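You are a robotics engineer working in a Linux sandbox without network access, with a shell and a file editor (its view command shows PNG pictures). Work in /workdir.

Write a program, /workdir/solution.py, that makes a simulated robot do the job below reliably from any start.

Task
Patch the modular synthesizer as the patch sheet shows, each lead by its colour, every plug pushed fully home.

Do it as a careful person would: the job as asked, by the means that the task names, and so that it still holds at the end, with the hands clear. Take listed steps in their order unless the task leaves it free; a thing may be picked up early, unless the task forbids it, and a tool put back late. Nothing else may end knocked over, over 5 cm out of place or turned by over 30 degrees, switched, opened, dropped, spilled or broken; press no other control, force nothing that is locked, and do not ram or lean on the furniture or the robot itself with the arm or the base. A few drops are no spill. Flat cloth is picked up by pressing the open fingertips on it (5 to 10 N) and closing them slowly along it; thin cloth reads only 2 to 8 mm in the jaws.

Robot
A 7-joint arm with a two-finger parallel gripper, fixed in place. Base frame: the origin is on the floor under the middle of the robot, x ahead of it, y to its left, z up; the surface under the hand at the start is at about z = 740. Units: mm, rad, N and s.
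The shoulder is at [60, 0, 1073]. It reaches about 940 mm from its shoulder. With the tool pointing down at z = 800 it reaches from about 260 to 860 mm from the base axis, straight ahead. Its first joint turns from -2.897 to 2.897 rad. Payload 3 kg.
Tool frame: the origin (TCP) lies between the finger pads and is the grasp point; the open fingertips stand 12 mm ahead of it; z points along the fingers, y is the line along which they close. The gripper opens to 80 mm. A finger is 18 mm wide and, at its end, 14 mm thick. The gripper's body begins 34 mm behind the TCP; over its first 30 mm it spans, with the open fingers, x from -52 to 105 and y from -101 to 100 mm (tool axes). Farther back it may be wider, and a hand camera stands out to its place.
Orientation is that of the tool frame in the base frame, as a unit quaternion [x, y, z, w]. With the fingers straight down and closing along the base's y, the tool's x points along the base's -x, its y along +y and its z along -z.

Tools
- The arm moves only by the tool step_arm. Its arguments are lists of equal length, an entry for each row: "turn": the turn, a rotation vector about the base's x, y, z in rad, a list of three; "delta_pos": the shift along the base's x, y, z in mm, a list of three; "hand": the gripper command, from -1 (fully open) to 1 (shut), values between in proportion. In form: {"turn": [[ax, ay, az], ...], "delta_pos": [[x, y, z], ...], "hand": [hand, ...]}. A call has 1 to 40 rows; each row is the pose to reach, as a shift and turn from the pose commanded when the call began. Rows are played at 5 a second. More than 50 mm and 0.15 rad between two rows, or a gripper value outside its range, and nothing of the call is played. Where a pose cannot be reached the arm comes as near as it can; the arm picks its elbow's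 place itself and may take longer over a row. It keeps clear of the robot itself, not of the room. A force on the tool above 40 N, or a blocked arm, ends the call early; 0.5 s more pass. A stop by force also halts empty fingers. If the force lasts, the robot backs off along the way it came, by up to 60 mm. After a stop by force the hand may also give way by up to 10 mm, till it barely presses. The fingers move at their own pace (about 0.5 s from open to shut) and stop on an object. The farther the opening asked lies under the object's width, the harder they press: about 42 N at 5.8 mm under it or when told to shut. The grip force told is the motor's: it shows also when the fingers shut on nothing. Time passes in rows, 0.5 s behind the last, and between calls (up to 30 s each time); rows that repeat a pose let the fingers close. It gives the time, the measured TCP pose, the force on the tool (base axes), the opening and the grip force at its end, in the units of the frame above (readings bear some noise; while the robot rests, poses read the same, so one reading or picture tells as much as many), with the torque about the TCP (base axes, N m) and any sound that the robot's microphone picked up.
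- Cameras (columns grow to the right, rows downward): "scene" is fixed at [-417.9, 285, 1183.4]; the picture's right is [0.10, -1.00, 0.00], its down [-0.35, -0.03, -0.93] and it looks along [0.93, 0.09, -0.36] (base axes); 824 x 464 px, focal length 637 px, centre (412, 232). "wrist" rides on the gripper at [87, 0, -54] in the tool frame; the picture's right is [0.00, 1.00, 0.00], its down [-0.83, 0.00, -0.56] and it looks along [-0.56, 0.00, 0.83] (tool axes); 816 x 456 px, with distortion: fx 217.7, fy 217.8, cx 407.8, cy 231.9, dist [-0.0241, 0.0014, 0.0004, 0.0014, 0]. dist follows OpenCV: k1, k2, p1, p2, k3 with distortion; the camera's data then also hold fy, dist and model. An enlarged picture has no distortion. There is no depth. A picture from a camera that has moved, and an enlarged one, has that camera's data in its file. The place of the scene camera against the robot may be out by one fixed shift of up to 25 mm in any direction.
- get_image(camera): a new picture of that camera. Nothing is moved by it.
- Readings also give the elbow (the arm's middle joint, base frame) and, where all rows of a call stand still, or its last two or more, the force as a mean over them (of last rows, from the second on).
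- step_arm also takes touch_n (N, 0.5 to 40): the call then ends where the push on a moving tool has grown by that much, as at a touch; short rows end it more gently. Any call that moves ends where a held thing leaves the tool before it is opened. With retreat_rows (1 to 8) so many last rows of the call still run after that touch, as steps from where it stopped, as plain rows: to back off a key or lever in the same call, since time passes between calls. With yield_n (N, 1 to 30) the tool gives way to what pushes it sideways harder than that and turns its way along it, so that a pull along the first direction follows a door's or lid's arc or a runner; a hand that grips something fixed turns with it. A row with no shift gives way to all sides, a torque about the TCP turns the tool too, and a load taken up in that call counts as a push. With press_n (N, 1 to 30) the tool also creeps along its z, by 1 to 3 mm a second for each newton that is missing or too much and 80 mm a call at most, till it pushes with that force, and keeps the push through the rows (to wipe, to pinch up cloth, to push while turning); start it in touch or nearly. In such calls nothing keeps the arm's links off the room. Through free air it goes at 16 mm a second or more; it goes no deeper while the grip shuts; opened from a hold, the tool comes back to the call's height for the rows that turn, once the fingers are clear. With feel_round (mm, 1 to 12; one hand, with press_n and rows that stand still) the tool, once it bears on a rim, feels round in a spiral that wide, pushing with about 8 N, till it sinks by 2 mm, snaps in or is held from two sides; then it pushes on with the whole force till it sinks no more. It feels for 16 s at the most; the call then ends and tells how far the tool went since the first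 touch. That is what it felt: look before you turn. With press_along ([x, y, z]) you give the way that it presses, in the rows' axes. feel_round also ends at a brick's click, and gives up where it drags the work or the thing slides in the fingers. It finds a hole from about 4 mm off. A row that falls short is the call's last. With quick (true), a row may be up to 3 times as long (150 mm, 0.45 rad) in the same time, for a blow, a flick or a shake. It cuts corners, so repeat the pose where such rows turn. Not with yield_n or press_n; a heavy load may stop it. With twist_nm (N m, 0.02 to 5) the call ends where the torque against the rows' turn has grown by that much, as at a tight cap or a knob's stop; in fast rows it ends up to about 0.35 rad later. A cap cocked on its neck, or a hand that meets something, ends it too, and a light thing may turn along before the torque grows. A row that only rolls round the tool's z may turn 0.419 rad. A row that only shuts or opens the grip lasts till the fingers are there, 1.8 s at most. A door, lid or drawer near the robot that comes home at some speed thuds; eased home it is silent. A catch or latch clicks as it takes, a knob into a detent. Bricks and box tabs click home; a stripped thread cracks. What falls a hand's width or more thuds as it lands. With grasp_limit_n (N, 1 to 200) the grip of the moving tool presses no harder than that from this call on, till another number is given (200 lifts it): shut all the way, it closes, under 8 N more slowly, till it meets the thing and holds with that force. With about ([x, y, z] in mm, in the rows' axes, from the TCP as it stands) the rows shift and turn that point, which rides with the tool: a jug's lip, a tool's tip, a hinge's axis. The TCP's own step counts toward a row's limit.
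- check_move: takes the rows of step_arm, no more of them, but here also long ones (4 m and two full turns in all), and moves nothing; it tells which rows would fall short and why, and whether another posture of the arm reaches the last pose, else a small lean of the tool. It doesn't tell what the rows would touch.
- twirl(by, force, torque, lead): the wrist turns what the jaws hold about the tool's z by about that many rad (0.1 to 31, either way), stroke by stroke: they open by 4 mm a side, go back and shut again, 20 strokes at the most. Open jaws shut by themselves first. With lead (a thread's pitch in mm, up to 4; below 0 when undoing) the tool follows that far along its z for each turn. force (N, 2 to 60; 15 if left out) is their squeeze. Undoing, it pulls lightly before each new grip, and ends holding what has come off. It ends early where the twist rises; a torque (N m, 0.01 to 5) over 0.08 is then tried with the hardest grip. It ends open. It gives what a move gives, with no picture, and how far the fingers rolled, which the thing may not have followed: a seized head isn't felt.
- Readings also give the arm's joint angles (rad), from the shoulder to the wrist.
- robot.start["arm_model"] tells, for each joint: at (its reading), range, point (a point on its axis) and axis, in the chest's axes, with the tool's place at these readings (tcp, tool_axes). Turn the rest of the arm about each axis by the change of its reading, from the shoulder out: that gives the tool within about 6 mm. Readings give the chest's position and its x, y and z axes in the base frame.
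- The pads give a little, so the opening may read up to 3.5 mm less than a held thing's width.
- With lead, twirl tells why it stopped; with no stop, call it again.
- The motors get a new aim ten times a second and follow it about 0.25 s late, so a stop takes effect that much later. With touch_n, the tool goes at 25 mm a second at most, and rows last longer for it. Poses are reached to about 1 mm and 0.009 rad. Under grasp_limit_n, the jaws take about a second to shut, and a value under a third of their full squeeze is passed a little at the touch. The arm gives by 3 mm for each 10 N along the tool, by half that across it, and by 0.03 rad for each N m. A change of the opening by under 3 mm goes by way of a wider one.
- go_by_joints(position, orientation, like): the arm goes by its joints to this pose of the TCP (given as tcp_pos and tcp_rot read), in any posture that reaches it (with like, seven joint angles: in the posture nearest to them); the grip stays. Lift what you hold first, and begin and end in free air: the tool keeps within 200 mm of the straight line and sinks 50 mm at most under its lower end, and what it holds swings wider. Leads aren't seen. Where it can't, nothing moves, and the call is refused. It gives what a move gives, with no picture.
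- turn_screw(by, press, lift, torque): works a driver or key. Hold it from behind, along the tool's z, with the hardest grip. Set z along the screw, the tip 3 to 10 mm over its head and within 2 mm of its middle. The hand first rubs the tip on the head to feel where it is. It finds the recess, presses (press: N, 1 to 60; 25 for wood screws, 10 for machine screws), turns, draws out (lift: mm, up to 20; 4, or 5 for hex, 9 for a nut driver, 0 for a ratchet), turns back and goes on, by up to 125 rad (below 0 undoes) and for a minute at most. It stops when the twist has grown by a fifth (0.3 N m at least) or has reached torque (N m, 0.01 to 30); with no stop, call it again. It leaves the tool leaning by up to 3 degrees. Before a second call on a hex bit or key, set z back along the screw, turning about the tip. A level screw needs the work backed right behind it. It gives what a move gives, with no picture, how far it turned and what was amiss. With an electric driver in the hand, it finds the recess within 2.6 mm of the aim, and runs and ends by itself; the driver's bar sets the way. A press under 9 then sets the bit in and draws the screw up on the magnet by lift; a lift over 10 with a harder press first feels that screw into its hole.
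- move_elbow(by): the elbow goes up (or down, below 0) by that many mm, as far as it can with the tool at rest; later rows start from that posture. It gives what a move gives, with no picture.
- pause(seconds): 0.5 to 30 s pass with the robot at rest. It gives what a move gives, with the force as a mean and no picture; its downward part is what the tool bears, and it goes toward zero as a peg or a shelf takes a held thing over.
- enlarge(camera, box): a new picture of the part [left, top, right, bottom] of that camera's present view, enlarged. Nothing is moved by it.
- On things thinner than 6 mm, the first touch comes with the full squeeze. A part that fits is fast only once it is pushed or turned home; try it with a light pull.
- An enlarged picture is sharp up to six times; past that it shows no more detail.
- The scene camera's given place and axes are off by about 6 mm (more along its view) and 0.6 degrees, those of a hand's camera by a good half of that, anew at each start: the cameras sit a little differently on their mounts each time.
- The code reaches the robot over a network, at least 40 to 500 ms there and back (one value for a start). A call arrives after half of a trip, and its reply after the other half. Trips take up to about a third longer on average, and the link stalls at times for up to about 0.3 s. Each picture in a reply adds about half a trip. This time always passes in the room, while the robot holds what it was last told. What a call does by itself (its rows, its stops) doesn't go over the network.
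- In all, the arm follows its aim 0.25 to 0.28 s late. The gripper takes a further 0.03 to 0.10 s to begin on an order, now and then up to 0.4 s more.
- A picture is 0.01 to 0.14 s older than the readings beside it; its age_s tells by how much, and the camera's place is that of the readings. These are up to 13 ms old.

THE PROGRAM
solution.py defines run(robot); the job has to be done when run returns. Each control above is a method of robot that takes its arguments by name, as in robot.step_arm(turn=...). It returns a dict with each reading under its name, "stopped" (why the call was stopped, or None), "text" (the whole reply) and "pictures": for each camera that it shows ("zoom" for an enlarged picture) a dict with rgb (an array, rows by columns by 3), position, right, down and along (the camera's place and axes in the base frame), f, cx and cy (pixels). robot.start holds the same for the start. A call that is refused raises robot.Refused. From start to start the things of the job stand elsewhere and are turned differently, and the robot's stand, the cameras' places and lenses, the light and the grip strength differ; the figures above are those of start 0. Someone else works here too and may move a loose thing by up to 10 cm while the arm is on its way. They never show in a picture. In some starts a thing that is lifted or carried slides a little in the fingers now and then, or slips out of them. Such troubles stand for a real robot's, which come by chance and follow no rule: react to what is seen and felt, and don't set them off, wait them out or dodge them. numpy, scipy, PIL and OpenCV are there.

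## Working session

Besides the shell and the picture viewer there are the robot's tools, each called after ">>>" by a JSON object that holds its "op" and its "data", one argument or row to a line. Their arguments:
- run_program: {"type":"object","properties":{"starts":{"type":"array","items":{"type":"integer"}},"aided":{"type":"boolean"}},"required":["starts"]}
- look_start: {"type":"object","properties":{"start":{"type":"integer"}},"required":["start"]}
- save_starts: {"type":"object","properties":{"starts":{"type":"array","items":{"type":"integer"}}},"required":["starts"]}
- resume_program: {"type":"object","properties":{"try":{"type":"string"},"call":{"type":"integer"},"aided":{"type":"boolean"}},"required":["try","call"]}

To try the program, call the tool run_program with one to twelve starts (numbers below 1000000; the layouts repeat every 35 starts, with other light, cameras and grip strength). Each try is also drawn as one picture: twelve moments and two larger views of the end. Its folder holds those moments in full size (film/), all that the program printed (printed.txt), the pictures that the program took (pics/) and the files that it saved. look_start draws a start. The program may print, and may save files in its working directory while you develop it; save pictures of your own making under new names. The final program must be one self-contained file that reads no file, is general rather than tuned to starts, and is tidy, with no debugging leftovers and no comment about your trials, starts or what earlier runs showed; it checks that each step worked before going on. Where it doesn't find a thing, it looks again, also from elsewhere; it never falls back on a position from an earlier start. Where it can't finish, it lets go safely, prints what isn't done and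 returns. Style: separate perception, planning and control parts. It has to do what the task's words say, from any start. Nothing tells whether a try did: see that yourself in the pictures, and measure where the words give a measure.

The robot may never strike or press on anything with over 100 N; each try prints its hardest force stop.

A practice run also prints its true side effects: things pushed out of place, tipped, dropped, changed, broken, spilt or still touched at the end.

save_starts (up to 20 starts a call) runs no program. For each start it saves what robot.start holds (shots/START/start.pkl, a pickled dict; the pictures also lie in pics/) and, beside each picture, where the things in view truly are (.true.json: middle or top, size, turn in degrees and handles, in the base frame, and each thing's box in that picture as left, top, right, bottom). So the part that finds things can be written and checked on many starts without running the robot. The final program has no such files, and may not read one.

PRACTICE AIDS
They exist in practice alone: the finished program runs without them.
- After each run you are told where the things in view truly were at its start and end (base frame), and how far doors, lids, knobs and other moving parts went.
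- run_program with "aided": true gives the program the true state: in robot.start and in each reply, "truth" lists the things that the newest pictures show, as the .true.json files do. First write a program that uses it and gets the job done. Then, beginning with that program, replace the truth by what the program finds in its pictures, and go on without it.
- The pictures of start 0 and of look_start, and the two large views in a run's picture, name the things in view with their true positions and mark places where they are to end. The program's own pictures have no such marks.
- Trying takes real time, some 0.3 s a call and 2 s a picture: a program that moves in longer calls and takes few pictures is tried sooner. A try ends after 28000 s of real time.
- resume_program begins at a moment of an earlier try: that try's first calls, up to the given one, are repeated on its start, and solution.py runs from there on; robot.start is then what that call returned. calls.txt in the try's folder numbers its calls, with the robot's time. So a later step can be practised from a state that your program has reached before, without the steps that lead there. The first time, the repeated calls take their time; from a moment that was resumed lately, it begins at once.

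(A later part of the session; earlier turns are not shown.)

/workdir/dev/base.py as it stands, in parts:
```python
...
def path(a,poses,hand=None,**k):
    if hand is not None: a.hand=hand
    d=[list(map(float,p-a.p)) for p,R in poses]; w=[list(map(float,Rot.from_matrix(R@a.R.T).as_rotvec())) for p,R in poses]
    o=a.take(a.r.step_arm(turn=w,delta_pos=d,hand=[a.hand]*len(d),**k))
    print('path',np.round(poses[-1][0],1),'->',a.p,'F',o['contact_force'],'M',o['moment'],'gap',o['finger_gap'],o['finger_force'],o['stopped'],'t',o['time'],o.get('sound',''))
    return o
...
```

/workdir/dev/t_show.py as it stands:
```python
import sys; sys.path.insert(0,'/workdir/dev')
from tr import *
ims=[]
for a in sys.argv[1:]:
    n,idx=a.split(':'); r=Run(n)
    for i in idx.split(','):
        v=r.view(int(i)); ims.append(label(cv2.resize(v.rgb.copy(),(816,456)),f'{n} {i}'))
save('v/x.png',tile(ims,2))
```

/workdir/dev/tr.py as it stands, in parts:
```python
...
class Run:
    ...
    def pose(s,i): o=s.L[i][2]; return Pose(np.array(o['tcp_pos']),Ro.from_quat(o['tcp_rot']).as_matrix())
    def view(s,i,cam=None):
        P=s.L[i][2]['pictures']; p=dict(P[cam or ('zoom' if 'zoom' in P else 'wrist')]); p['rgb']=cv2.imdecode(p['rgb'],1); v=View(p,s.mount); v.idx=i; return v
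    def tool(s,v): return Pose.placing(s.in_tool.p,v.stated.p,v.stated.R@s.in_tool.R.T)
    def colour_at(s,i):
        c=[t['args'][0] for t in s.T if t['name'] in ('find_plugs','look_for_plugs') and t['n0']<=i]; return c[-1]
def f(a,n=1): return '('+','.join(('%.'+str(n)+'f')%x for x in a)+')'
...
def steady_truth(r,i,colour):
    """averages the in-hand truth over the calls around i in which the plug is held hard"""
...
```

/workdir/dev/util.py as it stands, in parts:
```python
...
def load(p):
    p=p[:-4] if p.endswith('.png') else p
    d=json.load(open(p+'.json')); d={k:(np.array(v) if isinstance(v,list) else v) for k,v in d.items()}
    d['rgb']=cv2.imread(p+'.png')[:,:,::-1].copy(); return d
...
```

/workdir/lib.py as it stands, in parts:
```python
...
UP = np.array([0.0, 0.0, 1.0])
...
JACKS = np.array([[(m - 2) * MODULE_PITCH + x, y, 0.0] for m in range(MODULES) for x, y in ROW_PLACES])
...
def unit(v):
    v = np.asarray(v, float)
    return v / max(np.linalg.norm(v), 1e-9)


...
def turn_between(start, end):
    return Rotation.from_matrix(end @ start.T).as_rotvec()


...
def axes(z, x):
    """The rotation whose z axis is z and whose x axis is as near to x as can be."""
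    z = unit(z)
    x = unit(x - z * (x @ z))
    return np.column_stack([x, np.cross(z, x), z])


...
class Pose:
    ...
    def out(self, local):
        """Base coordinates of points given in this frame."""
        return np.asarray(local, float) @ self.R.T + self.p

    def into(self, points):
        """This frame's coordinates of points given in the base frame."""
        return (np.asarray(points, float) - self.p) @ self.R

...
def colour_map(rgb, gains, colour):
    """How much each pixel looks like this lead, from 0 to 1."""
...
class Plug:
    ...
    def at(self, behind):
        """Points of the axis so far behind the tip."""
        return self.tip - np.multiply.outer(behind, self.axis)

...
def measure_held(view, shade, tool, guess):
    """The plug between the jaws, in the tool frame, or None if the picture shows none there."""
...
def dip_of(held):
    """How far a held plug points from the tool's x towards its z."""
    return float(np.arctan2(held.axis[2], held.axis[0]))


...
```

```bash
cd /workdir && cat > dev/t_ins2.py <<'E'
import sys; sys.path.insert(0,'/workdir/dev')
from tr import *
# in tool axes: contact - aimed ; home - aimed; camera-vs-reading offset; truth vs estimate of held plug
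for n in sys.argv[1:]:
    r=Run(n); print(n, 'mount',f(r.mount[:3]),f(np.degrees(r.mount[3:]),2))
    for t in r.T:
        if t['name']!='line_up' or t['res']=='EXC': continue
        col,jack=t['args'][:2]; i=t['n1']; P=t['panel']; m=t['res']; held=t['held']
        A=axes(-UP,m.R[:,0]); aim=m.out(held.tip)
        e=lambda j:(r.pose(j).out(held.tip)-aim)@A
        rot=lambda j:np.degrees(turn_between(m.R,r.pose(j).R)@A)
        home=next((j for j in range(i,min(i+12,len(r.L))) if 'snap' in r.L[j][2].get('text','')),None)
        off=(aim-P.out(JACKS[jack]))@A
        tp=steady_truth(r,i,col)
        print(i,col[:3],jack,'off',f(off),'above',f(e(i)[:2]),'contact',f(e(i+1)),'rot',f(rot(i+1)),'F',f(np.array(r.L[i+1][2]['contact_force'])@A,0),'home',f(e(home)) if home else None,'| est-true mid',f(held.at(25)-tp.at(25)),'dip %.1f %.1f'%(np.degrees(dip_of(held)),np.degrees(dip_of(tp))))
E
python3 dev/t_ins2.py 013_start0 013_start8 | cut -c1-260
```

```text
013_start0 mount (0.5,3.8,-2.7) (-0.02,-0.21,0.11)
42 blu 0 off (0.1,1.4,-0.6) above (-2.4,1.4) contact (-0.8,0.1,9.4) rot (-0.2,-0.3,-0.1) F (0,0,1) home (-0.6,-0.2,14.5) | est-true mid (0.1,0.9,-1.1) dip 85.8 87.5
74 blu 3 off (0.1,1.8,-0.1) above (2.9,-0.3) contact (2.5,-0.1,0.2) rot (-0.2,-0.3,-0.3) F (0,-0,-0) home (-1.6,-0.3,14.5) | est-true mid (-0.3,1.1,-1.1) dip 88.9 85.8
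79 blu 3 off (0.1,2.0,-0.0) above (2.9,0.6) contact (2.1,-0.8,0.0) rot (-0.2,-0.2,-0.6) F (0,-0,-2) home (-1.3,-0.5,14.1) | est-true mid (-0.1,1.1,-1.4) dip 89.2 85.8
106 red 5 off (0.1,1.8,0.0) above (-1.0,-1.6) contact (-1.3,-1.1,1.2) rot (0.1,0.4,0.1) F (0,1,-2) home (-0.6,-0.8,13.6) | est-true mid (-0.1,0.9,-1.4) dip 86.4 83.2
111 red 5 off (0.3,2.0,0.2) above (-1.2,-0.5) contact (-1.1,-1.3,0.9) rot (0.2,0.2,0.0) F (1,1,-2) home (-0.6,-0.6,13.7) | est-true mid (-0.4,1.0,-1.2) dip 86.2 83.2
144 red 6 off (0.4,1.9,-0.2) above (-0.7,-0.1) contact (-1.3,-0.1,10.1) rot (0.3,-0.2,0.5) F (0,-1,0) home (-1.0,-0.2,14.5) | est-true mid (-1.0,0.8,-0.6) dip 80.8 78.5
170 gre 1 off (0.5,2.1,0.0) above (1.2,0.1) contact (-0.0,-0.6,9.1) rot (0.7,-0.5,-0.1) F (-2,-2,2) home (0.1,-1.0,13.3) | est-true mid (0.2,0.8,-1.4) dip 94.4 91.5
205 gre 1 off (0.4,1.9,-0.1) above (1.4,1.0) contact (1.5,1.0,-0.2) rot (0.0,-0.0,0.0) F (-1,0,-1) home (0.3,0.2,13.5) | est-true mid (0.2,1.1,-1.5) dip 91.9 88.8
210 gre 1 off (0.4,1.8,-0.3) above (0.7,1.3) contact (1.4,0.7,-0.2) rot (0.3,-0.3,0.0) F (-1,1,-1) home (0.7,0.2,13.2) | est-true mid (0.8,1.1,-2.0) dip 92.4 88.8
237 gre 9 off (-1.0,1.6,-0.2) above (0.1,1.0) contact (1.0,0.4,0.9) rot (-0.2,0.1,0.0) F (-1,-0,-0) home (0.0,-0.0,14.4) | est-true mid (-0.6,1.2,-0.7) dip 92.3 90.2
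242 gre 9 off (-1.3,1.4,-0.2) above (1.0,1.1) contact (1.4,0.2,0.1) rot (-0.3,0.0,0.1) F (-1,-0,-3) home (0.2,-0.0,13.7) | est-true mid (0.1,1.2,-1.4) dip 93.3 90.2
269 ora 12 off (-0.5,0.3,-0.1) above (1.6,-0.6) contact (-0.1,-0.5,0.7) rot (-0.3,0.1,0.0) F (-0,0,0) home (0.7,0.4,13.6) | est-true mid (0.4,0.9,-1.6) dip 87.5 85.2
274 ora 12 off (-0.9,-0.0,-0.3) above (-0.5,-1.2) contact (-0.0,0.1,9.1) rot (0.0,0.1,0.0) F (-1,0,3) home (0.2,0.5,13.8) | est-true mid (0.2,0.9,-1.6) dip 88.4 85.2
309 ora 12 off (-1.2,0.6,-0.2) above (0.4,-1.5) contact (-0.5,-0.0,9.4) rot (-0.2,-0.1,-0.0) F (-0,1,-1) home (-0.1,0.3,14.3) | est-true mid (-0.1,1.2,-1.2) dip 89.7 92.0
335 ora 8 off (-0.3,0.3,-0.1) above (1.0,-1.1) contact (0.8,-1.3,1.6) rot (-0.3,0.0,0.0) F (-0,0,-2) home (-1.5,0.2,15.4) | est-true mid (-1.7,1.2,0.3) dip 93.9 93.2
340 ora 8 off (-0.9,0.1,-0.2) above (-0.6,-0.6) contact (0.5,-0.4,2.2) rot (-0.0,0.3,0.0) F (0,-1,-3) home (-1.6,-0.0,15.9) | est-true mid (-2.1,1.1,0.5) dip 94.1 93.2
367 pur 13 off (0.1,0.0,0.1) above (1.3,-0.5) contact (-0.9,-0.0,9.2) rot (0.1,-0.1,0.4) F (-1,0,-0) home None | est-true mid (-0.9,0.9,-0.9) dip 91.3 90.0
407 pur 11 off (-0.5,0.4,-0.4) above (1.7,-0.2) contact (0.3,0.2,2.5) rot (-0.1,-0.1,-0.2) F (-0,0,-1) home None | est-true mid (-2.2,1.1,0.7) dip 92.6 92.5
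418 pur 11 off (0.3,0.1,-0.3) above (0.0,-0.7) contact (-1.3,0.3,1.0) rot (-0.3,-0.2,0.2) F (-3,0,1) home None | est-true mid (-4.1,1.0,-7.7) dip 86.9 92.5
423 pur 11 off (0.3,-0.1,-0.1) above (-0.8,0.5) contact (0.1,0.4,-7.8) rot (-0.3,0.1,-0.0) F (1,-0,-3) home None | est-true mid (-4.6,1.0,-11.0) dip 102.2 92.5
439 pur 11 off (-0.9,1.5,-0.4) above (-2.7,-1.1) contact (-1.3,0.0,9.4) rot (0.1,0.1,0.5) F (3,1,1) home (-1.0,-0.0,14.5) | est-true mid (-0.1,0.8,-1.1) dip 91.7 89.8
013_start8 mount (-5.1,-1.0,6.7) (0.10,0.24,0.21)
42 blu 0 off (0.5,-1.1,-0.5) above (-0.1,0.3) contact (-0.3,-0.2,1.2) rot (0.2,0.1,0.1) F (0,1,-1) home (0.0,-0.1,13.9) | est-true mid (1.0,-0.8,-0.5) dip 94.2 90.8
47 blu 0 off (0.3,-1.2,-0.4) above (-0.1,-0.4) contact (-0.3,-0.1,8.4) rot (0.1,-0.1,0.3) F (-0,1,1) home (0.2,-0.2,13.7) | est-true mid (1.2,-0.8,-0.5) dip 94.2 90.8
92 blu 3 off (-0.5,-0.2,-0.2) above (0.5,-1.3) contact (0.6,0.1,1.8) rot (0.0,-0.1,0.3) F (0,1,-1) home (-3.1,-0.2,15.1) | est-true mid (-2.4,-0.4,2.0) dip 84.2 85.0
97 blu 3 off (0.0,-0.2,-0.5) above (-0.9,-1.7) contact (-0.7,0.3,8.9) rot (-0.0,0.3,0.5) F (-0,-0,1) home (-0.9,-0.0,14.4) | est-true mid (-1.0,-0.7,0.7) dip 81.7 85.0
151 red 5 off (0.3,-1.3,-0.3) above (-0.7,-1.2) contact (-0.9,-2.3,0.6) rot (0.3,-0.1,0.7) F (-1,-0,-1) home None | est-true mid (-0.1,-0.5,0.3) dip 89.8 87.5
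156 red 5 off (0.1,-1.0,-0.5) above (0.2,1.2) contact (1.6,1.1,0.3) rot (-0.1,0.1,-0.0) F (1,1,-1) home None | est-true mid (0.5,-0.6,-0.2) dip 90.5 87.5
207 red 6 off (0.5,-1.3,-0.6) above (-0.1,0.8) contact (-0.6,-0.1,8.2) rot (-0.3,-0.3,0.4) F (0,-0,2) home (0.3,-0.4,14.4) | est-true mid (1.4,-0.7,-0.3) dip 86.2 82.2
237 gre 1 off (0.3,-1.2,-0.2) above (-0.6,0.4) contact (-0.5,0.3,7.3) rot (-0.6,-0.2,0.7) F (0,0,2) home (0.2,-0.1,13.0) | est-true mid (1.6,-0.7,-0.7) dip 92.2 88.0
269 gre 9 off (0.3,-1.2,-0.2) above (-1.3,0.6) contact (-1.2,0.3,9.7) rot (-0.5,0.1,0.4) F (-0,0,-0) home (-0.7,0.2,15.6) | est-true mid (-0.5,-0.6,0.7) dip 84.7 82.8
295 ora 12 off (0.5,0.4,-0.1) above (1.1,-0.5) contact (0.3,-0.3,8.2) rot (-0.8,-0.0,0.4) F (-1,0,2) home (0.8,0.3,14.6) | est-true mid (1.8,-0.9,-0.8) dip 84.5 81.2
334 ora 12 off (1.0,0.1,-0.3) above (-1.5,1.4) contact (-0.4,0.9,0.7) rot (-0.9,0.2,0.4) F (-0,-1,-1) home (1.5,0.5,14.5) | est-true mid (1.9,-0.9,-0.9) dip 86.9 82.5
339 ora 12 off (1.1,-0.3,-0.6) above (-0.9,0.9) contact (-0.4,0.5,7.1) rot (-0.6,-0.1,0.0) F (1,0,-0) home (1.4,0.5,14.7) | est-true mid (1.8,-0.9,-1.0) dip 87.1 82.5
365 ora 8 off (0.6,0.2,-0.2) above (-2.8,-1.1) contact (-1.5,-0.0,9.0) rot (-1.0,-0.0,-0.1) F (-0,0,2) home (-1.3,0.3,14.2) | est-true mid (-0.4,-0.6,0.6) dip 89.4 86.8
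391 pur 13 off (0.8,0.2,-0.0) above (-0.8,-2.3) contact (-0.3,-1.7,0.2) rot (0.3,-0.2,0.3) F (0,-0,-2) home (-0.6,-0.2,13.5) | est-true mid (1.2,-0.8,-0.1) dip 90.2 86.8
396 pur 13 off (0.7,0.1,-0.4) above (-0.7,-1.4) contact (-0.3,-0.1,8.3) rot (0.0,0.0,0.2) F (1,2,1) home (-0.6,0.2,13.6) | est-true mid (1.6,-0.8,-0.3) dip 90.6 86.8
428 pur 11 off (0.8,0.1,-0.0) above (0.9,-1.1) contact (-0.5,-0.9,0.5) rot (0.3,-0.1,0.4) F (0,2,-0) home (-0.5,0.2,13.6) | est-true mid (0.6,-0.5,-0.1) dip 94.9 92.0
433 pur 11 off (0.8,0.2,-0.4) above (0.3,-1.9) contact (-0.8,-0.0,9.7) rot (-0.1,-0.3,0.2) F (-2,1,3) home (-0.5,-0.1,15.0) | est-true mid (-0.3,-0.2,0.9) dip 92.8 92.0
```

```bash
cd /workdir && python3 dev/t_show.py 013_start0:406,411,417,422 013_start8:150,155,91,96 && python3 dev/calls.py 013_start8 151-168 | cut -c1-200; python3 dev/calls.py 013_start0 404-429 | cut -c1-200
```

```text
151 t266 r2 d(-2,1,-12) h1.00  -> (-84.3,-42.4,45.7) y-1 z(-0,1) F(-1,0,0) g10.0/28  |r(0.3,-0.2,14.4)t2 z823
152 t267 r7 d(0,0,-19) h1.00 touch=7.0 -> (-84.4,-41.3,39.4) y-1 z(-0,0) F(-1,0,1) g10.0/28 stopped in row 4:  |r(1.1,0.2,14.1)t2 z817
153 t268 r2 d(0,0,12) h1.00  -> (-84.0,-42.5,52.0) y-1 z(-0,0) F(-0,0,-1) g10.0/28  |r(1.5,-0.3,14.7)t2 z829
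154 enlarge
155 enlarge
156 t271 r1 d(-0,-2,-6) h1.00  -> (-84.3,-44.8,46.1) y-1 z(0,0) F(0,-0,-1) g10.0/28  |r(0.8,-0.5,14.8)t3 z823
157 t272 r7 d(0,0,-19) h1.00 touch=7.0 -> (-83.0,-44.7,39.4) y-1 z(1,0) F(1,-1,1) g10.0/28 stopped in row 5:  |r(0.9,-0.4,14.1)t3 z817
158 t290 r3 d(0,0,0) h1.00 press_n=10.0 feel_round=3.0 press_along=[ 0  0 -1] -> (-82.2,-44.8,35.1) y0 z(1,1) F(-2,3,8) g10.0/28 the tool went since the first touc |r(4.3,-0.2,11.9)t23 z815
159 t291 r12 d(0,0,-24) h1.00 touch=11.8 -> (-82.7,-45.3,34.1) y0 z(1,0) F(-0,1,-0) g10.0/28 stopped in row 3:  |r(5.5,-0.1,11.9)t28 z814
160 t292 r1 d(0,0,0) h1.00  -> (-81.8,-46.0,33.9) y0 z(1,0) F(-0,0,-0) g10.0/28  |r(4.6,0.6,11.6)t28 z814
161 t293 r1 d(0,0,0) h0.50  -> (-81.9,-46.0,34.0) y0 z(1,0) F(0,-0,-0) g20.4/0  |r(8.9,-2.0,27.8)t90 z798
162 t294 r2 d(-0,1,2) h0.50  -> (-82.7,-45.1,36.4) y-0 z(-0,-0) F(0,-1,-0) g20.4/0  |r(10.0,-1.5,30.1)t90 z798
163 t296 r1 d(0,0,0) h1.00 lim=200.0 -> (-82.7,-44.9,36.4) y-0 z(-0,-0) F(-0,0,-0) g0.0/21  |r(10.0,-1.3,30.1)t90 z798
164 t299 r12 d(0,0,-23) h1.00 touch=24.0 -> (-82.4,-43.5,23.5) y-0 z(0,0) F(-0,0,3) g0.0/21 stopped in row 12: the force on th |r(9.6,0.4,18.2)t90 z797
165 t300 r1 d(0,0,0) h1.00  -> (-82.3,-44.0,23.4) y-0 z(0,0) F(-1,0,4) g0.0/21  |r(9.5,-0.1,18.1)t90 z797
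166 t301 r1 d(0,0,0) h0.50  -> (-82.4,-44.0,23.5) y-0 z(0,-0) F(-0,0,-1) g20.1/0  |r(9.6,-0.1,18.2)t90 z797
167 t304 r6 d(30,0,70) h0.50  -> (-52.4,-44.5,93.6) y-0 z(0,-0) F(0,0,0) g20.1/0  
168 t308 r16 d(-98,-26,107) h0.45  -> (-150.0,-71.3,200.4) y-90 z(-0,0) F(-0,0,-0) g22.0/0  

404 t765 r13 d(-143,1,22) h1.00  -> (47.8,-45.5,56.8) y180 z(5,-0) F(0,0,-0) g9.6/42  |p(3.3,0.2,14.8)t7 z835
405 enlarge
406 enlarge
407 t767 r1 d(2,-0,-8) h1.00  -> (49.7,-45.3,47.9) y-180 z(-2,0) F(-1,0,0) g9.6/42  |p(3.3,-0.0,15.3)t0 z826
408 t769 r7 d(0,0,-19) h1.00 touch=7.0 -> (51.1,-44.9,38.3) y-180 z(-2,0) F(0,0,1) g9.6/42 stopped in row 6:  |p(4.1,0.3,14.7)t0 z817
409 t770 r2 d(0,0,14) h1.00  -> (51.3,-46.8,52.3) y-180 z(-2,0) F(-0,-1,-0) g9.6/42  |p(3.4,0.2,14.7)t0 z831
410 enlarge
411 enlarge
412 t774 r11 d(163,30,62) h1.00  -> (214.8,-15.5,113.9) y-180 z(-0,0) F(0,-0,-1) g9.6/42  |p(3.2,0.1,15.1)t2 z892
413 enlarge
414 enlarge
415 t778 r12 d(-162,-27,-61) h1.00  -> (51.7,-43.0,53.4) y-135 z(-3,-2) F(-0,-0,-1) g9.6/42  |p(3.7,-0.5,14.8)t1 z832
416 enlarge
417 enlarge
418 t780 r2 d(-3,-3,-15) h1.00  -> (49.5,-46.2,38.2) y-135 z(2,2) F(0,-0,0) g9.6/42  |p(3.7,0.2,15.2)t5 z816
419 t781 r7 d(0,0,-19) h1.00 touch=7.0 -> (49.8,-44.5,31.3) y-135 z(2,3) F(2,2,-1) g9.6/42 stopped in row 5:  |p(4.0,-0.7,14.3)t6 z810
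420 t782 r2 d(0,0,13) h1.00  -> (48.9,-46.5,44.2) y-135 z(2,2) F(-0,1,-0) g9.6/42  |p(3.9,-0.1,15.2)t6 z822
421 enlarge
422 enlarge
423 t784 r2 d(1,0,-9) h1.00  -> (49.8,-44.3,37.2) y-135 z(-9,-8) F(3,-0,7) g9.6/42  |p(3.5,-0.1,14.4)t9 z817
424 t786 r7 d(0,0,-19) h1.00 touch=7.0 -> (49.3,-44.9,36.8) y-135 z(-9,-8) F(-0,-1,3) g9.6/42 stopped in row 3:  |p(3.7,-0.1,14.1)t10 z817
425 t803 r3 d(0,0,0) h1.00 press_n=10.0 feel_round=3.0 press_along=[ 0  0 -1] -> (50.7,-42.9,31.0) y-135 z(-9,-9) F(2,1,9) g9.6/42 the tool went since the first touc |p(8.2,0.4,14.3)t36 z812
426 t804 r2 d(0,0,10) h1.00  -> (49.8,-45.1,36.5) y-135 z(-9,-9) F(-0,-0,1) g9.6/42  |p(8.1,0.1,13.8)t36 z818
427 enlarge
428 enlarge
429 t813 r36 d(20,-61,73) h1.00  -> (67.8,-106.2,110.0) y89 z(0,-0) F(0,0,0) g9.6/42  |p(7.9,-0.6,14.2)t24 z889
```

View /workdir/v/x.png

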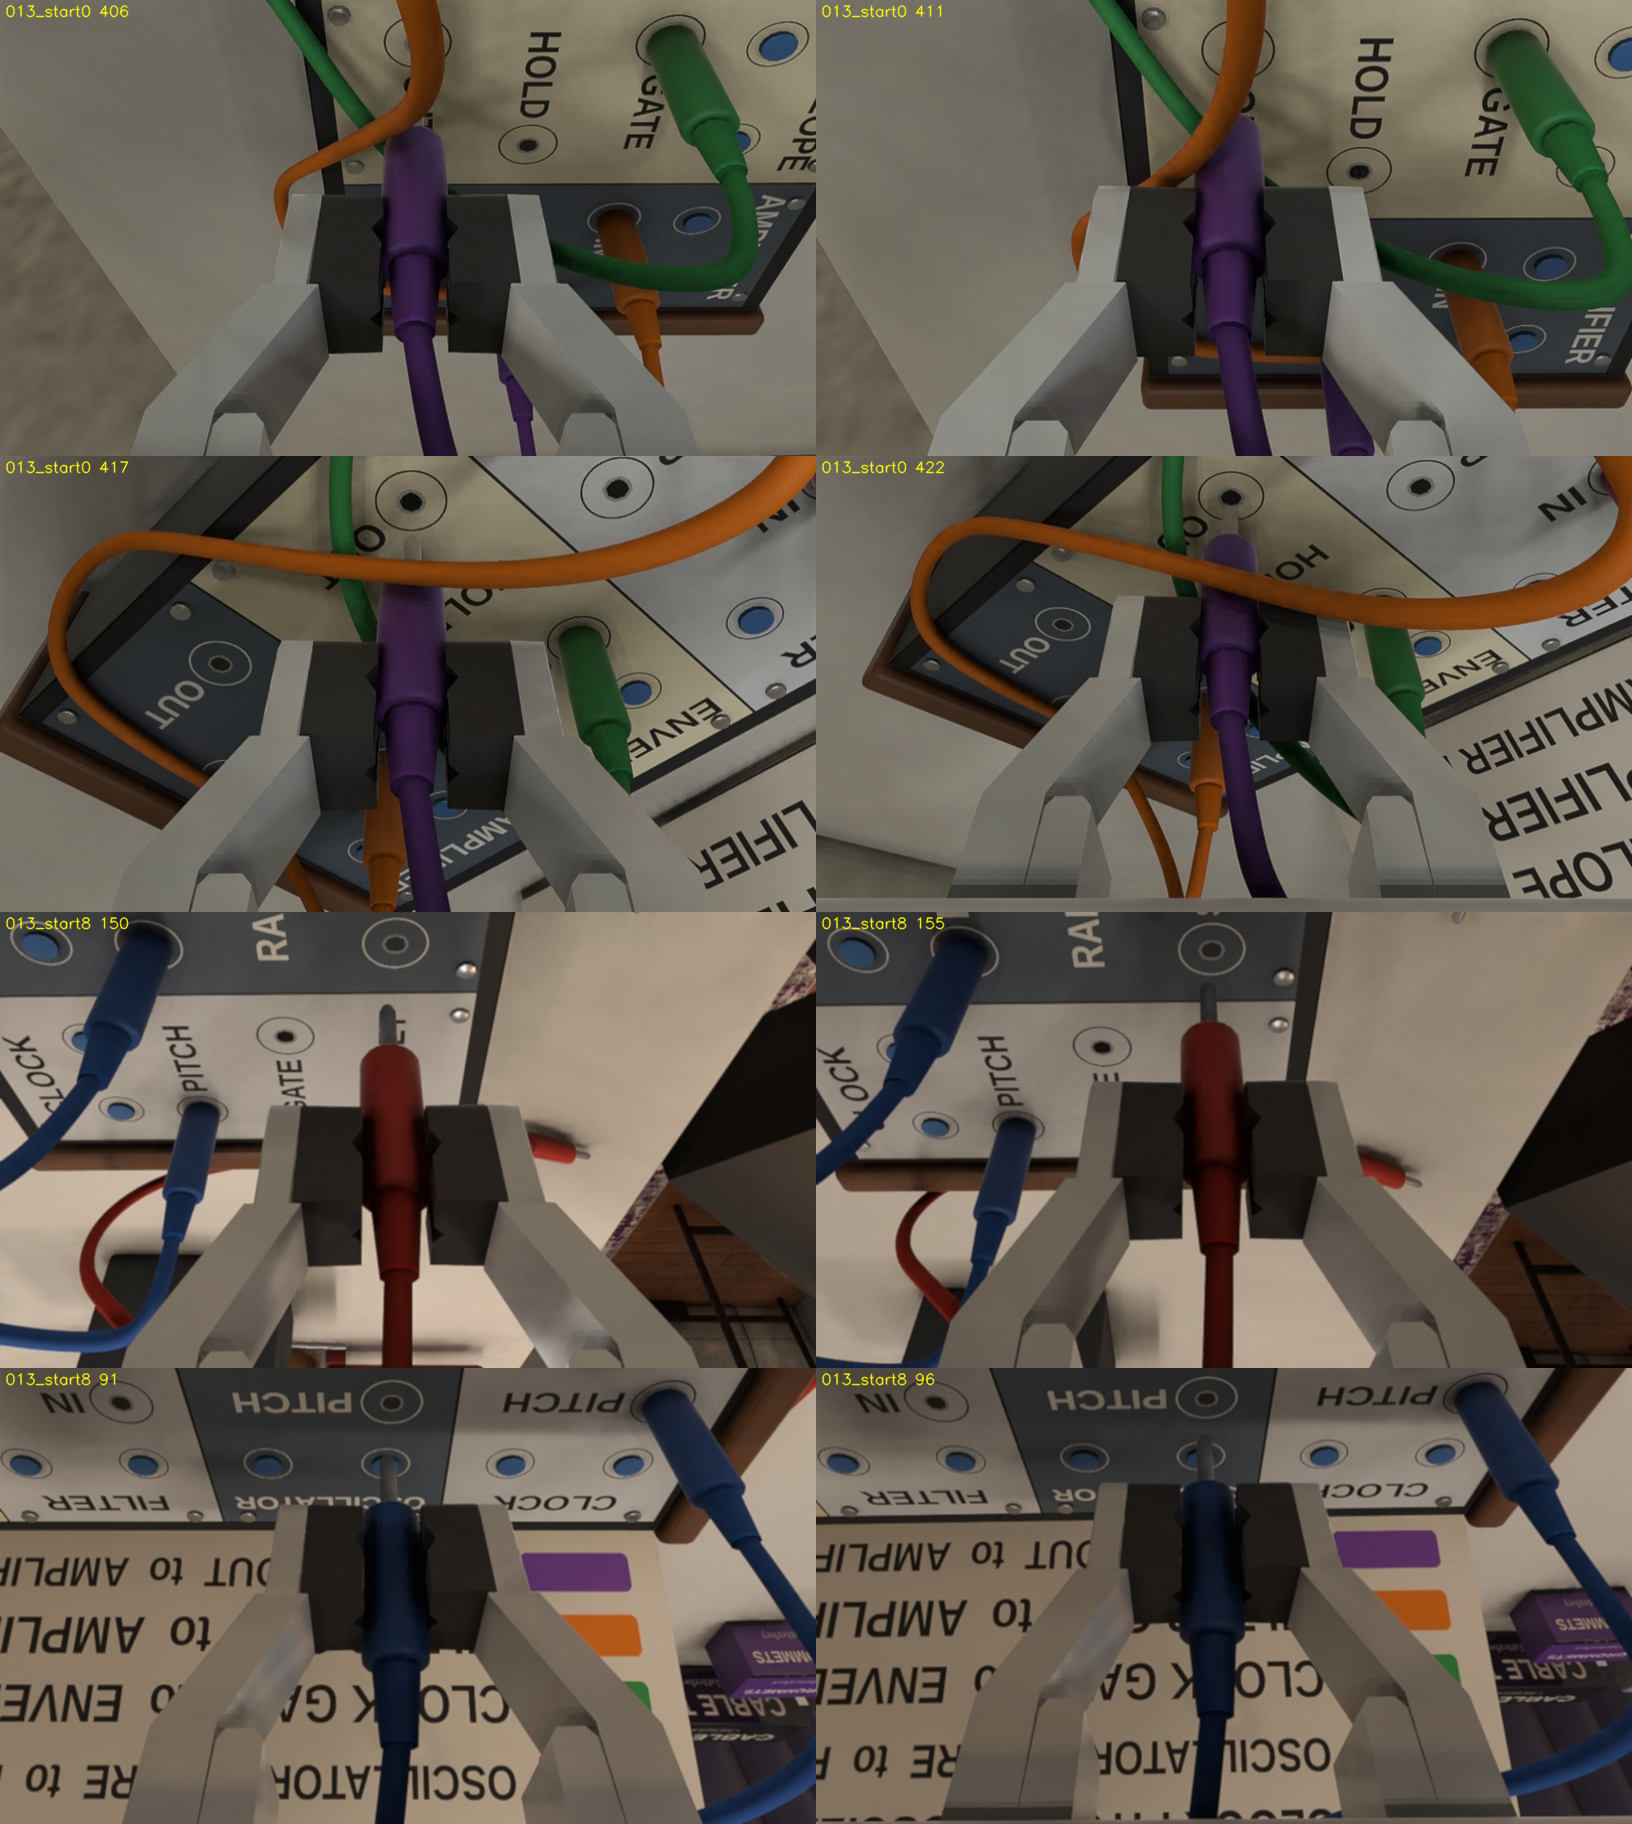

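```bash
cd /workdir && python3 dev/calls.py 013_start8 63-68 111-114 124-127 180-183 193-196 | cut -c1-200; python3 dev/t_show.py 013_start8:64,110,123,179,104,175
```

```text
63 t109 r17 d(44,-31,-160) h-0.20  -> (-317.2,-61.2,-9.9) y-170 z(0,-0) F(1,0,1) g48.0/0  
64 enlarge
65 t111 r2 d(-0,0,-12) h-0.20  -> (-318.4,-60.8,-22.6) y-170 z(0,-0) F(-0,1,0) g48.0/0  |b(5.0,-0.5,23.1)t90 z746 |r(-18.8,-7.8,24.2)t90 z745
66 t113 r8 d(0,0,-21) h-0.20 touch=2.5 -> (-319.1,-62.0,-35.2) y-170 z(0,-0) F(1,-0,1) g48.2/0 stopped in row 6:  |b(4.1,0.5,10.5)t90 z746 |r(-17.1,-8.4,8.6)t75 z748
67 t114 r2 d(0,0,30) h-0.20  -> (-321.0,-62.0,-4.5) y-170 z(0,-0) F(-0,-0,-1) g48.1/0  
68 t116 r1 d(0,0,0) h-0.20  -> (-321.0,-61.9,-4.4) y-170 z(0,-0) F(1,1,-0) g48.1/0  

111 t197 r3 d(0,-0,-12) h-0.20  -> (-280.7,-76.4,-20.3) y-159 z(-11,-5) F(0,-0,0) g48.2/0  |r(0.9,-2.0,26.2)t90 z746
112 t199 r8 d(0,0,-21) h-0.20 touch=2.5 -> (-280.7,-75.5,-34.3) y-159 z(-11,-5) F(1,-1,1) g48.3/0 stopped in row 7:  |r(4.4,-2.0,12.6)t90 z746 |r(-21.8,-15.9,5.2)t75 z748
113 t200 r2 d(0,0,30) h-0.20  -> (-279.4,-76.0,-3.2) y-159 z(-11,-4) F(-1,1,1) g48.2/0  
114 t201 r1 d(0,0,0) h-0.20  -> (-279.6,-76.1,-3.6) y-159 z(-11,-5) F(0,0,-0) g48.2/0  

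124 t218 r2 d(-0,2,-15) h0.45  -> (-250.7,-72.3,-22.3) y-116 z(0,-0) F(0,0,-0) g22.1/0  |r(11.1,-0.2,24.4)t90 z745
125 t220 r8 d(0,0,-21) h0.45 touch=2.5 -> (-251.0,-72.6,-29.6) y-116 z(0,-0) F(1,-0,0) g22.1/0 stopped in row 4:  |r(10.7,-0.4,17.1)t90 z745
126 t221 r2 d(0,0,30) h0.45  -> (-250.6,-72.6,0.1) y-116 z(0,-0) F(0,0,0) g22.1/0  
127 t222 r1 d(0,0,0) h0.45  -> (-250.6,-72.2,0.5) y-116 z(0,-0) F(-0,-1,0) g22.1/0  

180 t330 r2 d(0,0,-12) h0.45  -> (-84.9,-47.7,29.6) y8 z(0,-0) F(-0,1,-0) g22.0/0  |r(12.5,-2.3,24.3)t90 z797
181 t332 r8 d(0,0,-21) h0.45 touch=2.5 -> (-84.1,-46.7,17.8) y8 z(0,-0) F(0,-0,2) g22.0/0 stopped in row 6:  |r(11.5,-1.4,12.5)t90 z797
182 t333 r2 d(0,0,30) h0.45  -> (-84.7,-47.5,46.2) y8 z(0,-0) F(-1,0,-0) g22.0/0  
183 t334 r1 d(0,0,0) h0.45  -> (-84.6,-47.5,46.1) y8 z(0,-0) F(-0,-0,1) g22.0/0  

193 t353 r2 d(0,0,-12) h0.28  -> (-84.3,-44.3,31.9) y-7 z(-0,-0) F(0,-0,0) g28.4/0  |r(11.3,-2.0,26.6)t90 z797
194 t355 r8 d(0,0,-21) h0.28 touch=2.5 -> (-85.1,-43.2,17.1) y-7 z(0,-0) F(0,1,2) g28.4/0 stopped in row 7:  |r(12.3,-1.0,11.8)t90 z797
195 t357 r1 d(0,0,0) h1.00 lim=6.0 -> (-84.6,-43.8,17.2) y-7 z(-0,-0) F(0,1,2) g10.1/12  |r(11.9,-0.1,10.9)t90 z798
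196 t358 r3 d(0,0,25) h1.00 lim=200.0 -> (-83.1,-43.9,40.9) y-7 z(-0,-0) F(-0,1,1) g9.8/27  |r(12.6,0.5,10.6)t90 z822
```

View /workdir/v/x.png

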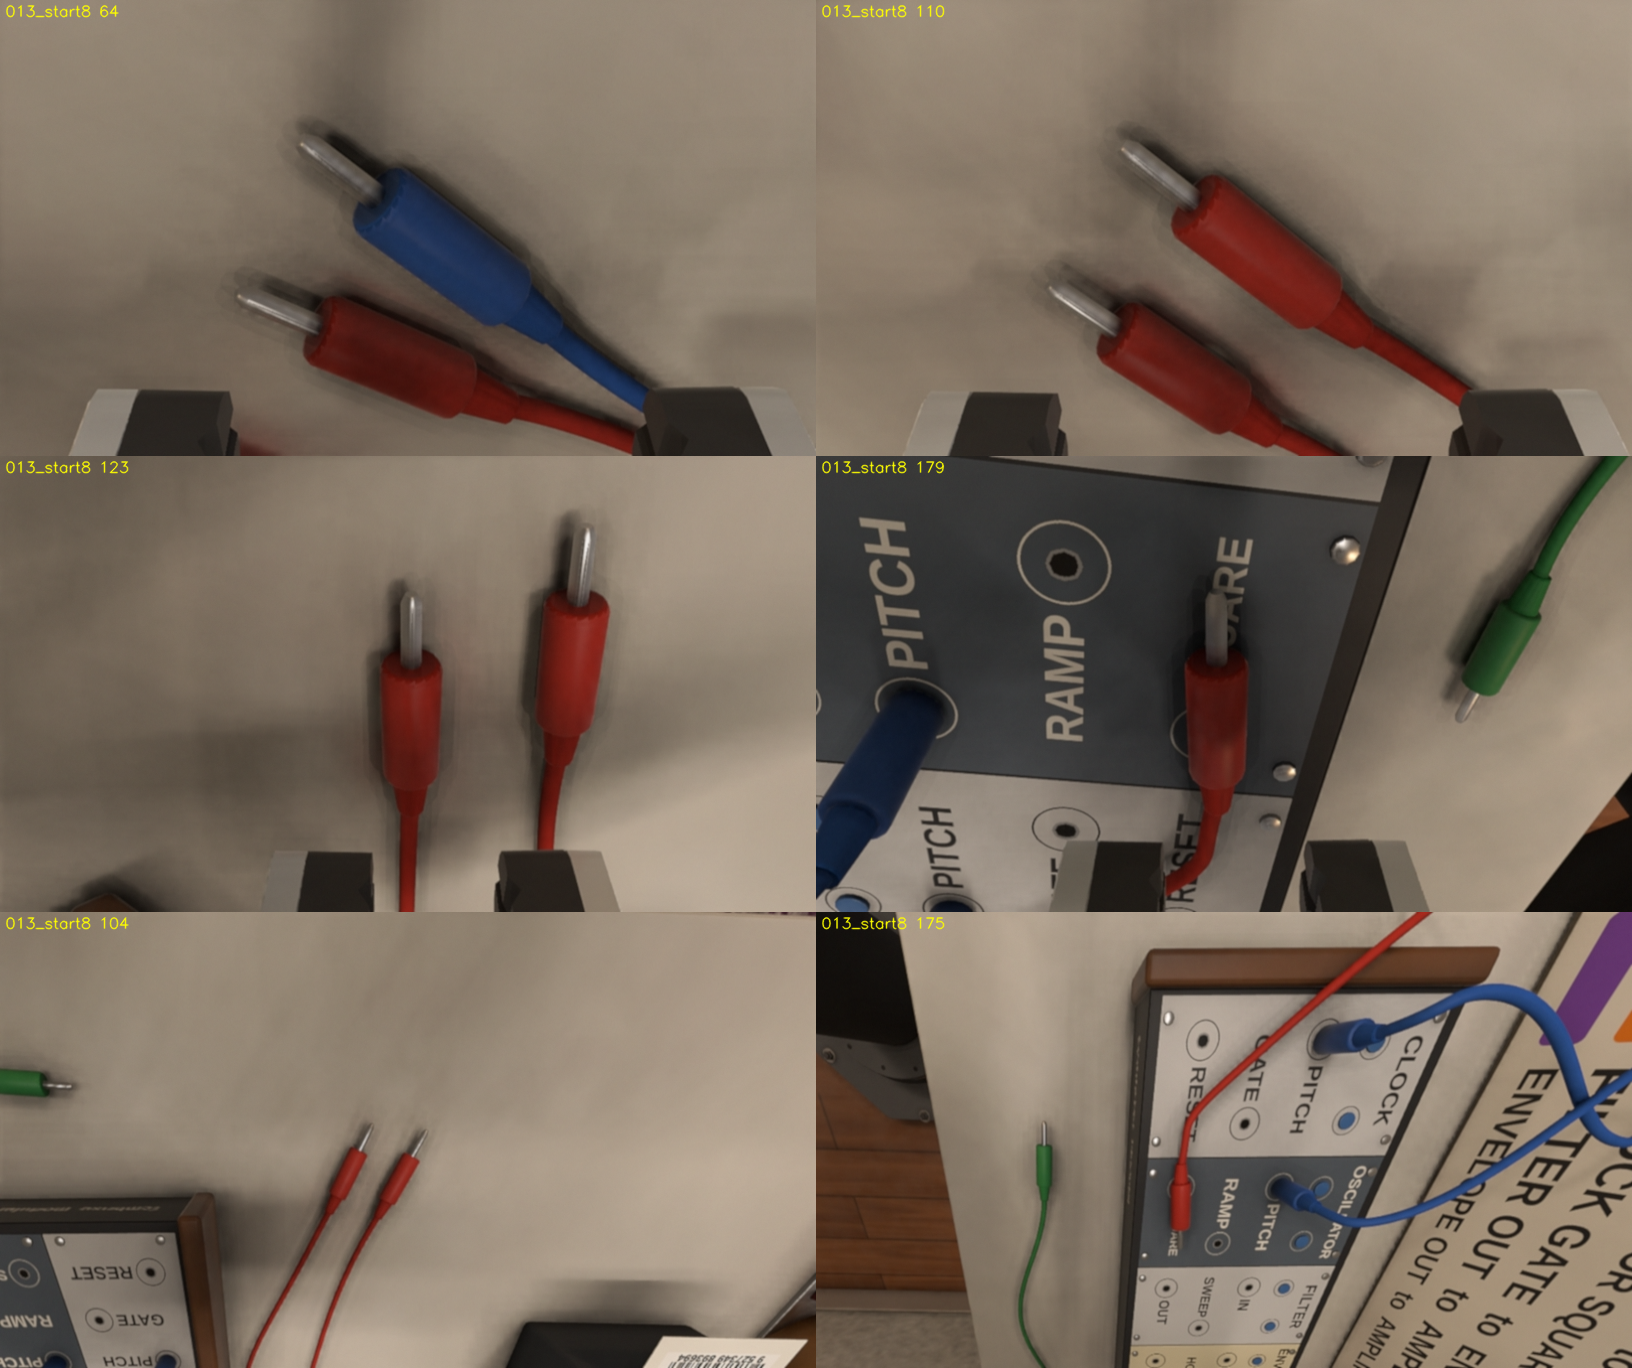

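```bash
cd /workdir && cat dev/t_h5.py | head -40; ls runs; cat > dev/t_cal.py <<'E'
import sys; sys.path.insert(0,'/workdir/dev')
from tr import *
import pickle
data=[]
for n in sys.argv[1:]:
    r=Run(n); prev=None
    for t in r.T:
        if t['name']!='measure_held': continue
        i=t['n1']-1; col=r.colour_at(i); guess=t['args'][3]
        try: tp=steady_truth(r,i,col)
        except Exception as e: continue
        if tp.axis[2]<0.9: continue
        v=r.view(i); data.append((n,i,v,colour_map(v.rgb,r.gains,col),r.tool(v),guess,tp))
pickle.dump(data,open('v/held.pkl','wb')); print(len(data))
E
python3 dev/t_cal.py 012_start0 012_start8 013_start0 013_start8
```

```text
from tr import *
import time
ims=[]
for name in sys.argv[1:]:
  r=Run(name)
  for t in r.T:
    if t['name']=='measure_held':
        i=t['args'][0][1]; v=r.view(i); tool=r.tool(v); c=r.colour_at(i); sh=colour_map(v.rgb,r.gains,c)
        T=steady_truth(r,i,c); t0=time.time(); e=measure_held(v,sh,tool,t['args'][3])
        if e is None: print(name,i,None); continue
        print(name,i,c,'err mid',f(e.at(25)-T.at(25)),'tip',f(e.tip-T.tip),'dip %.1f true %.1f'%(np.degrees(dip_of(e)),np.degrees(dip_of(T))),'s%.2f t%.1f'%(e.support,time.time()-t0))
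        ims.append(label(draw_plug(v,e.out_of(tool),sh,k=2.2),f"{i} {f(e.tip)}"))
save('/workdir/v/x.png',tile(ims[:16],4))
002_start1
004_start0
005_start0
006_start0
006_start19
006_start30
006_start9
007_start0
008_start0
009_start0
010_start10
010_start13
010_start19
010_start20
010_start23
010_start30
010_start33
010_start4
010_start8
010_start9
011_start10
011_start11
011_start19
011_start20
011_start27
011_start30
011_start33
011_start8
012_start0
012_start8
013_start0
013_start8
58
```

```bash
cd /workdir && cat > dev/t_cal2.py <<'E'
import sys; sys.path.insert(0,'/workdir/dev')
from tr import *
data=pickle.load(open('v/held.pkl','rb'))
def ev(show=False):
    rows=[]
    for n,i,v,sh,tool,guess,tp in data:
        e=lib.measure_held(v,sh,tool,tp)
        if e is None: continue
        sight=unit(tp.at(20)-tool.into(v.pose.p)); d=e.at(25)-tp.at(25); dt=e.tip-tp.tip
        rows.append((np.degrees(dip_of(e)-dip_of(tp)),d@sight,dt@sight,d@np.cross([0,1,0],sight),dt@np.cross([0,1,0],sight),e.support,n[-1]=='0'))
        if show: print(n,i,f(rows[-1],2),f(tp.tip),'%.0f'%np.degrees(dip_of(tp)))
    a=np.array(rows); a=a[a[:,5]>0.55]
    return f"n{len(a)} med {f(np.median(a[:,:6],0),2)} mad {f(1.48*np.median(np.abs(a-np.median(a,0)),0)[:5],2)} s0 {f(np.median(a[a[:,6]>0,:5],0))} s8 {f(np.median(a[a[:,6]==0,:5],0))}"
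if __name__=='__main__':
  print(ev(True))
  for c in [((40.0,3.8,.9),(50.5,2.0,.5)),((40.6,3.8,.9),(50.0,2.0,.5)),((41.2,3.8,.9),(50.5,2.0,.5)),((40.6,3.8,.9),(51.0,2.0,.5))]:
    lib.CREASES=c; print(c,ev())
E
python3 dev/t_cal2.py
```

```text
012_start0 39 (0.40,0.93,1.05,-0.23,-0.34,0.83,1.00) (4.7,-0.1,44.8) 87
012_start0 43 (2.03,-0.21,0.43,-0.37,-0.97,0.83,1.00) (4.7,-0.1,44.8) 87
012_start0 71 (2.16,0.61,1.31,-0.78,-1.41,0.84,1.00) (4.5,0.1,44.7) 86
012_start0 147 (1.51,1.78,2.34,-0.54,-0.90,0.75,1.00) (10.4,0.1,46.2) 75
012_start0 151 (1.81,0.72,1.38,-0.47,-0.90,0.78,1.00) (10.4,0.1,46.2) 75
012_start0 176 (0.80,1.65,1.92,-0.36,-0.58,0.83,1.00) (3.3,0.3,45.5) 84
012_start0 200 (0.58,0.86,1.05,-0.59,-0.76,0.88,1.00) (4.0,-0.0,44.7) 86
012_start0 204 (0.69,0.74,0.96,-0.59,-0.79,0.85,1.00) (4.0,-0.0,44.7) 86
012_start0 243 (0.14,1.64,1.68,-0.51,-0.55,0.89,1.00) (3.1,-0.0,45.2) 89
012_start0 247 (1.27,1.59,1.98,-0.68,-1.08,0.91,1.00) (3.1,-0.0,45.2) 89
012_start8 39 (1.42,-0.07,0.49,0.02,-0.26,0.67,0.00) (4.5,0.3,36.8) 78
012_start8 43 (1.88,-0.53,0.20,-0.01,-0.37,0.61,0.00) (4.5,0.3,36.8) 78
012_start8 62 (2.96,-0.03,0.98,-0.13,-0.92,0.68,0.00) (1.8,-0.1,43.4) 86
012_start8 66 (0.63,0.37,0.60,0.29,0.12,0.70,0.00) (1.8,-0.1,43.4) 86
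012_start8 157 (3.97,-1.33,-0.04,0.07,-1.09,0.76,0.00) (2.3,-0.1,40.2) 90
012_start8 161 (4.17,-1.56,-0.21,0.05,-1.18,0.76,0.00) (2.3,-0.1,40.2) 90
013_start0 41 (-1.68,-0.92,-1.47,-0.74,-0.25,0.86,1.00) (4.1,0.2,41.9) 88
013_start0 73 (3.03,-0.46,0.53,-1.04,-1.92,0.79,1.00) (1.3,-0.1,44.6) 86
013_start0 78 (3.44,-0.90,0.22,-1.04,-2.04,0.75,1.00) (1.3,-0.1,44.6) 86
013_start0 105 (3.15,-0.92,0.14,-1.11,-1.99,0.82,1.00) (4.5,0.1,44.2) 83
013_start0 110 (2.99,-0.61,0.39,-1.13,-1.96,0.86,1.00) (4.5,0.1,44.2) 83
013_start0 143 (2.06,0.54,1.29,-1.13,-1.62,0.90,1.00) (2.5,0.1,43.2) 78
013_start0 169 (2.85,-1.12,-0.27,-0.85,-1.76,0.82,1.00) (3.0,0.2,40.1) 92
013_start0 204 (3.06,-1.13,-0.16,-0.92,-1.84,0.74,1.00) (-1.7,-0.1,42.8) 89
013_start0 209 (3.61,-1.91,-0.77,-0.90,-1.99,0.69,1.00) (-1.7,-0.1,42.8) 89
013_start0 236 (2.17,-0.17,0.51,-0.92,-1.58,0.90,1.00) (4.9,-0.2,35.9) 90
013_start0 241 (3.07,-1.03,-0.08,-0.94,-1.88,0.77,1.00) (4.9,-0.2,35.9) 90
013_start0 268 (2.25,-1.44,-0.69,-0.85,-1.48,0.74,1.00) (-0.1,0.1,44.7) 85
013_start0 273 (3.07,-1.25,-0.23,-0.99,-1.86,0.73,1.00) (-0.1,0.1,44.7) 85
013_start0 308 (-2.25,-0.75,-1.46,-0.97,-0.29,0.71,1.00) (-0.9,-0.2,41.2) 92
013_start0 334 (0.64,1.40,1.58,-0.99,-1.19,0.78,1.00) (2.4,-0.2,40.0) 93
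013_start0 339 (0.82,1.88,2.12,-1.09,-1.36,0.76,1.00) (2.4,-0.2,40.0) 93
013_start0 366 (1.29,0.02,0.42,-1.25,-1.65,0.79,1.00) (2.9,0.1,42.1) 90
013_start0 406 (0.08,2.02,2.04,-0.99,-1.02,0.69,1.00) (2.5,-0.1,39.7) 92
013_start0 411 (-0.68,2.15,1.95,-0.81,-0.60,0.60,1.00) (2.5,-0.1,39.7) 92
013_start0 414 (1.02,0.55,0.85,-0.92,-1.25,0.88,1.00) (2.5,-0.1,39.7) 92
013_start0 417 (-5.57,-2.38,-4.14,-8.40,-6.73,0.40,1.00) (2.5,-0.1,39.7) 92
013_start0 422 (9.70,-4.34,-1.69,-11.09,-14.38,0.34,1.00) (2.5,-0.1,39.7) 92
013_start0 428 (21.07,-1.04,6.69,-13.85,-18.72,0.35,1.00) (18.1,-0.2,36.6) 66
013_start0 431 (2.87,-0.32,0.83,-0.91,-1.40,0.53,1.00) (18.1,-0.2,36.6) 66
013_start0 438 (1.99,-0.69,-0.08,-0.90,-1.51,0.61,1.00) (4.1,0.1,39.7) 90
013_start8 41 (3.44,-1.07,0.07,0.24,-0.74,0.74,0.00) (2.4,0.2,35.9) 91
013_start8 46 (2.21,0.57,1.30,0.41,-0.21,0.61,0.00) (2.4,0.2,35.9) 91
013_start8 91 (-10.59,8.99,4.76,0.56,2.39,0.50,0.00) (-1.8,0.1,30.5) 85
013_start8 96 (2.38,0.63,1.54,0.25,-0.27,0.55,0.00) (-1.8,0.1,30.5) 85
013_start8 150 (2.31,0.23,1.03,0.15,-0.47,0.78,0.00) (2.1,-0.1,39.4) 88
013_start8 155 (2.98,-0.51,0.52,0.16,-0.64,0.68,0.00) (2.1,-0.1,39.4) 88
013_start8 206 (4.01,-1.37,0.06,0.67,-0.35,0.82,0.00) (3.1,0.0,46.0) 82
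013_start8 236 (4.19,-1.71,-0.31,0.45,-0.72,0.83,0.00) (4.7,-0.0,38.9) 88
013_start8 268 (1.95,0.78,1.49,0.25,-0.23,0.73,0.00) (3.3,-0.0,42.5) 83
013_start8 294 (3.20,-1.96,-0.78,0.53,-0.22,0.75,0.00) (1.2,0.1,43.5) 81
013_start8 333 (4.37,-2.09,-0.52,0.50,-0.59,0.72,0.00) (3.8,0.1,41.9) 82
013_start8 338 (4.62,-2.08,-0.43,0.45,-0.71,0.66,0.00) (3.8,0.1,41.9) 82
013_start8 364 (2.69,0.62,1.56,0.24,-0.47,0.73,0.00) (5.8,0.0,35.8) 87
013_start8 390 (3.47,-1.07,0.14,0.63,-0.28,0.71,0.00) (3.3,0.1,37.6) 87
013_start8 395 (4.11,-1.67,-0.24,0.71,-0.38,0.66,0.00) (3.3,0.1,37.6) 87
013_start8 427 (2.95,-0.59,0.36,0.27,-0.60,0.79,0.00) (2.7,-0.2,37.3) 92
013_start8 432 (0.84,0.78,1.05,0.53,0.29,0.66,0.00) (2.7,-0.2,37.3) 92
n53 med (2.21,-0.21,0.49,-0.51,-0.79,0.76) mad (1.40,1.35,1.03,0.78,0.68) s0 (1.8,0.0,0.5,-0.9,-1.4) s8 (3.0,-0.6,0.3,0.3,-0.4)
((40.0, 3.8, 0.9), (50.5, 2.0, 0.5)) n55 med (-0.03,1.78,1.73,-0.60,-0.32,0.77) mad (1.61,1.20,0.91,0.84,1.01) s0 (-0.1,1.8,1.6,-1.0,-1.0) s8 (0.0,1.7,1.8,0.2,0.2)
((40.6, 3.8, 0.9), (50.0, 2.0, 0.5)) n52 med (1.39,0.70,0.81,-0.60,-0.66,0.74) mad (1.99,1.80,1.43,0.73,0.79) s0 (0.8,0.4,0.8,-1.0,-1.1) s8 (1.5,0.9,0.8,0.3,-0.1)
((41.2, 3.8, 0.9), (50.5, 2.0, 0.5)) n51 med (2.70,0.33,1.42,-0.41,-0.97,0.71) mad (2.03,1.94,2.12,0.79,0.74) s0 (2.4,0.4,1.5,-0.7,-1.4) s8 (3.4,0.1,1.3,0.5,-0.5)
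((40.6, 3.8, 0.9), (51.0, 2.0, 0.5)) n53 med (2.25,1.10,1.86,-0.46,-0.84,0.75) mad (1.52,1.49,0.92,0.78,0.88) s0 (2.0,1.1,1.8,-0.9,-1.4) s8 (2.4,1.1,1.9,0.3,-0.3)
```

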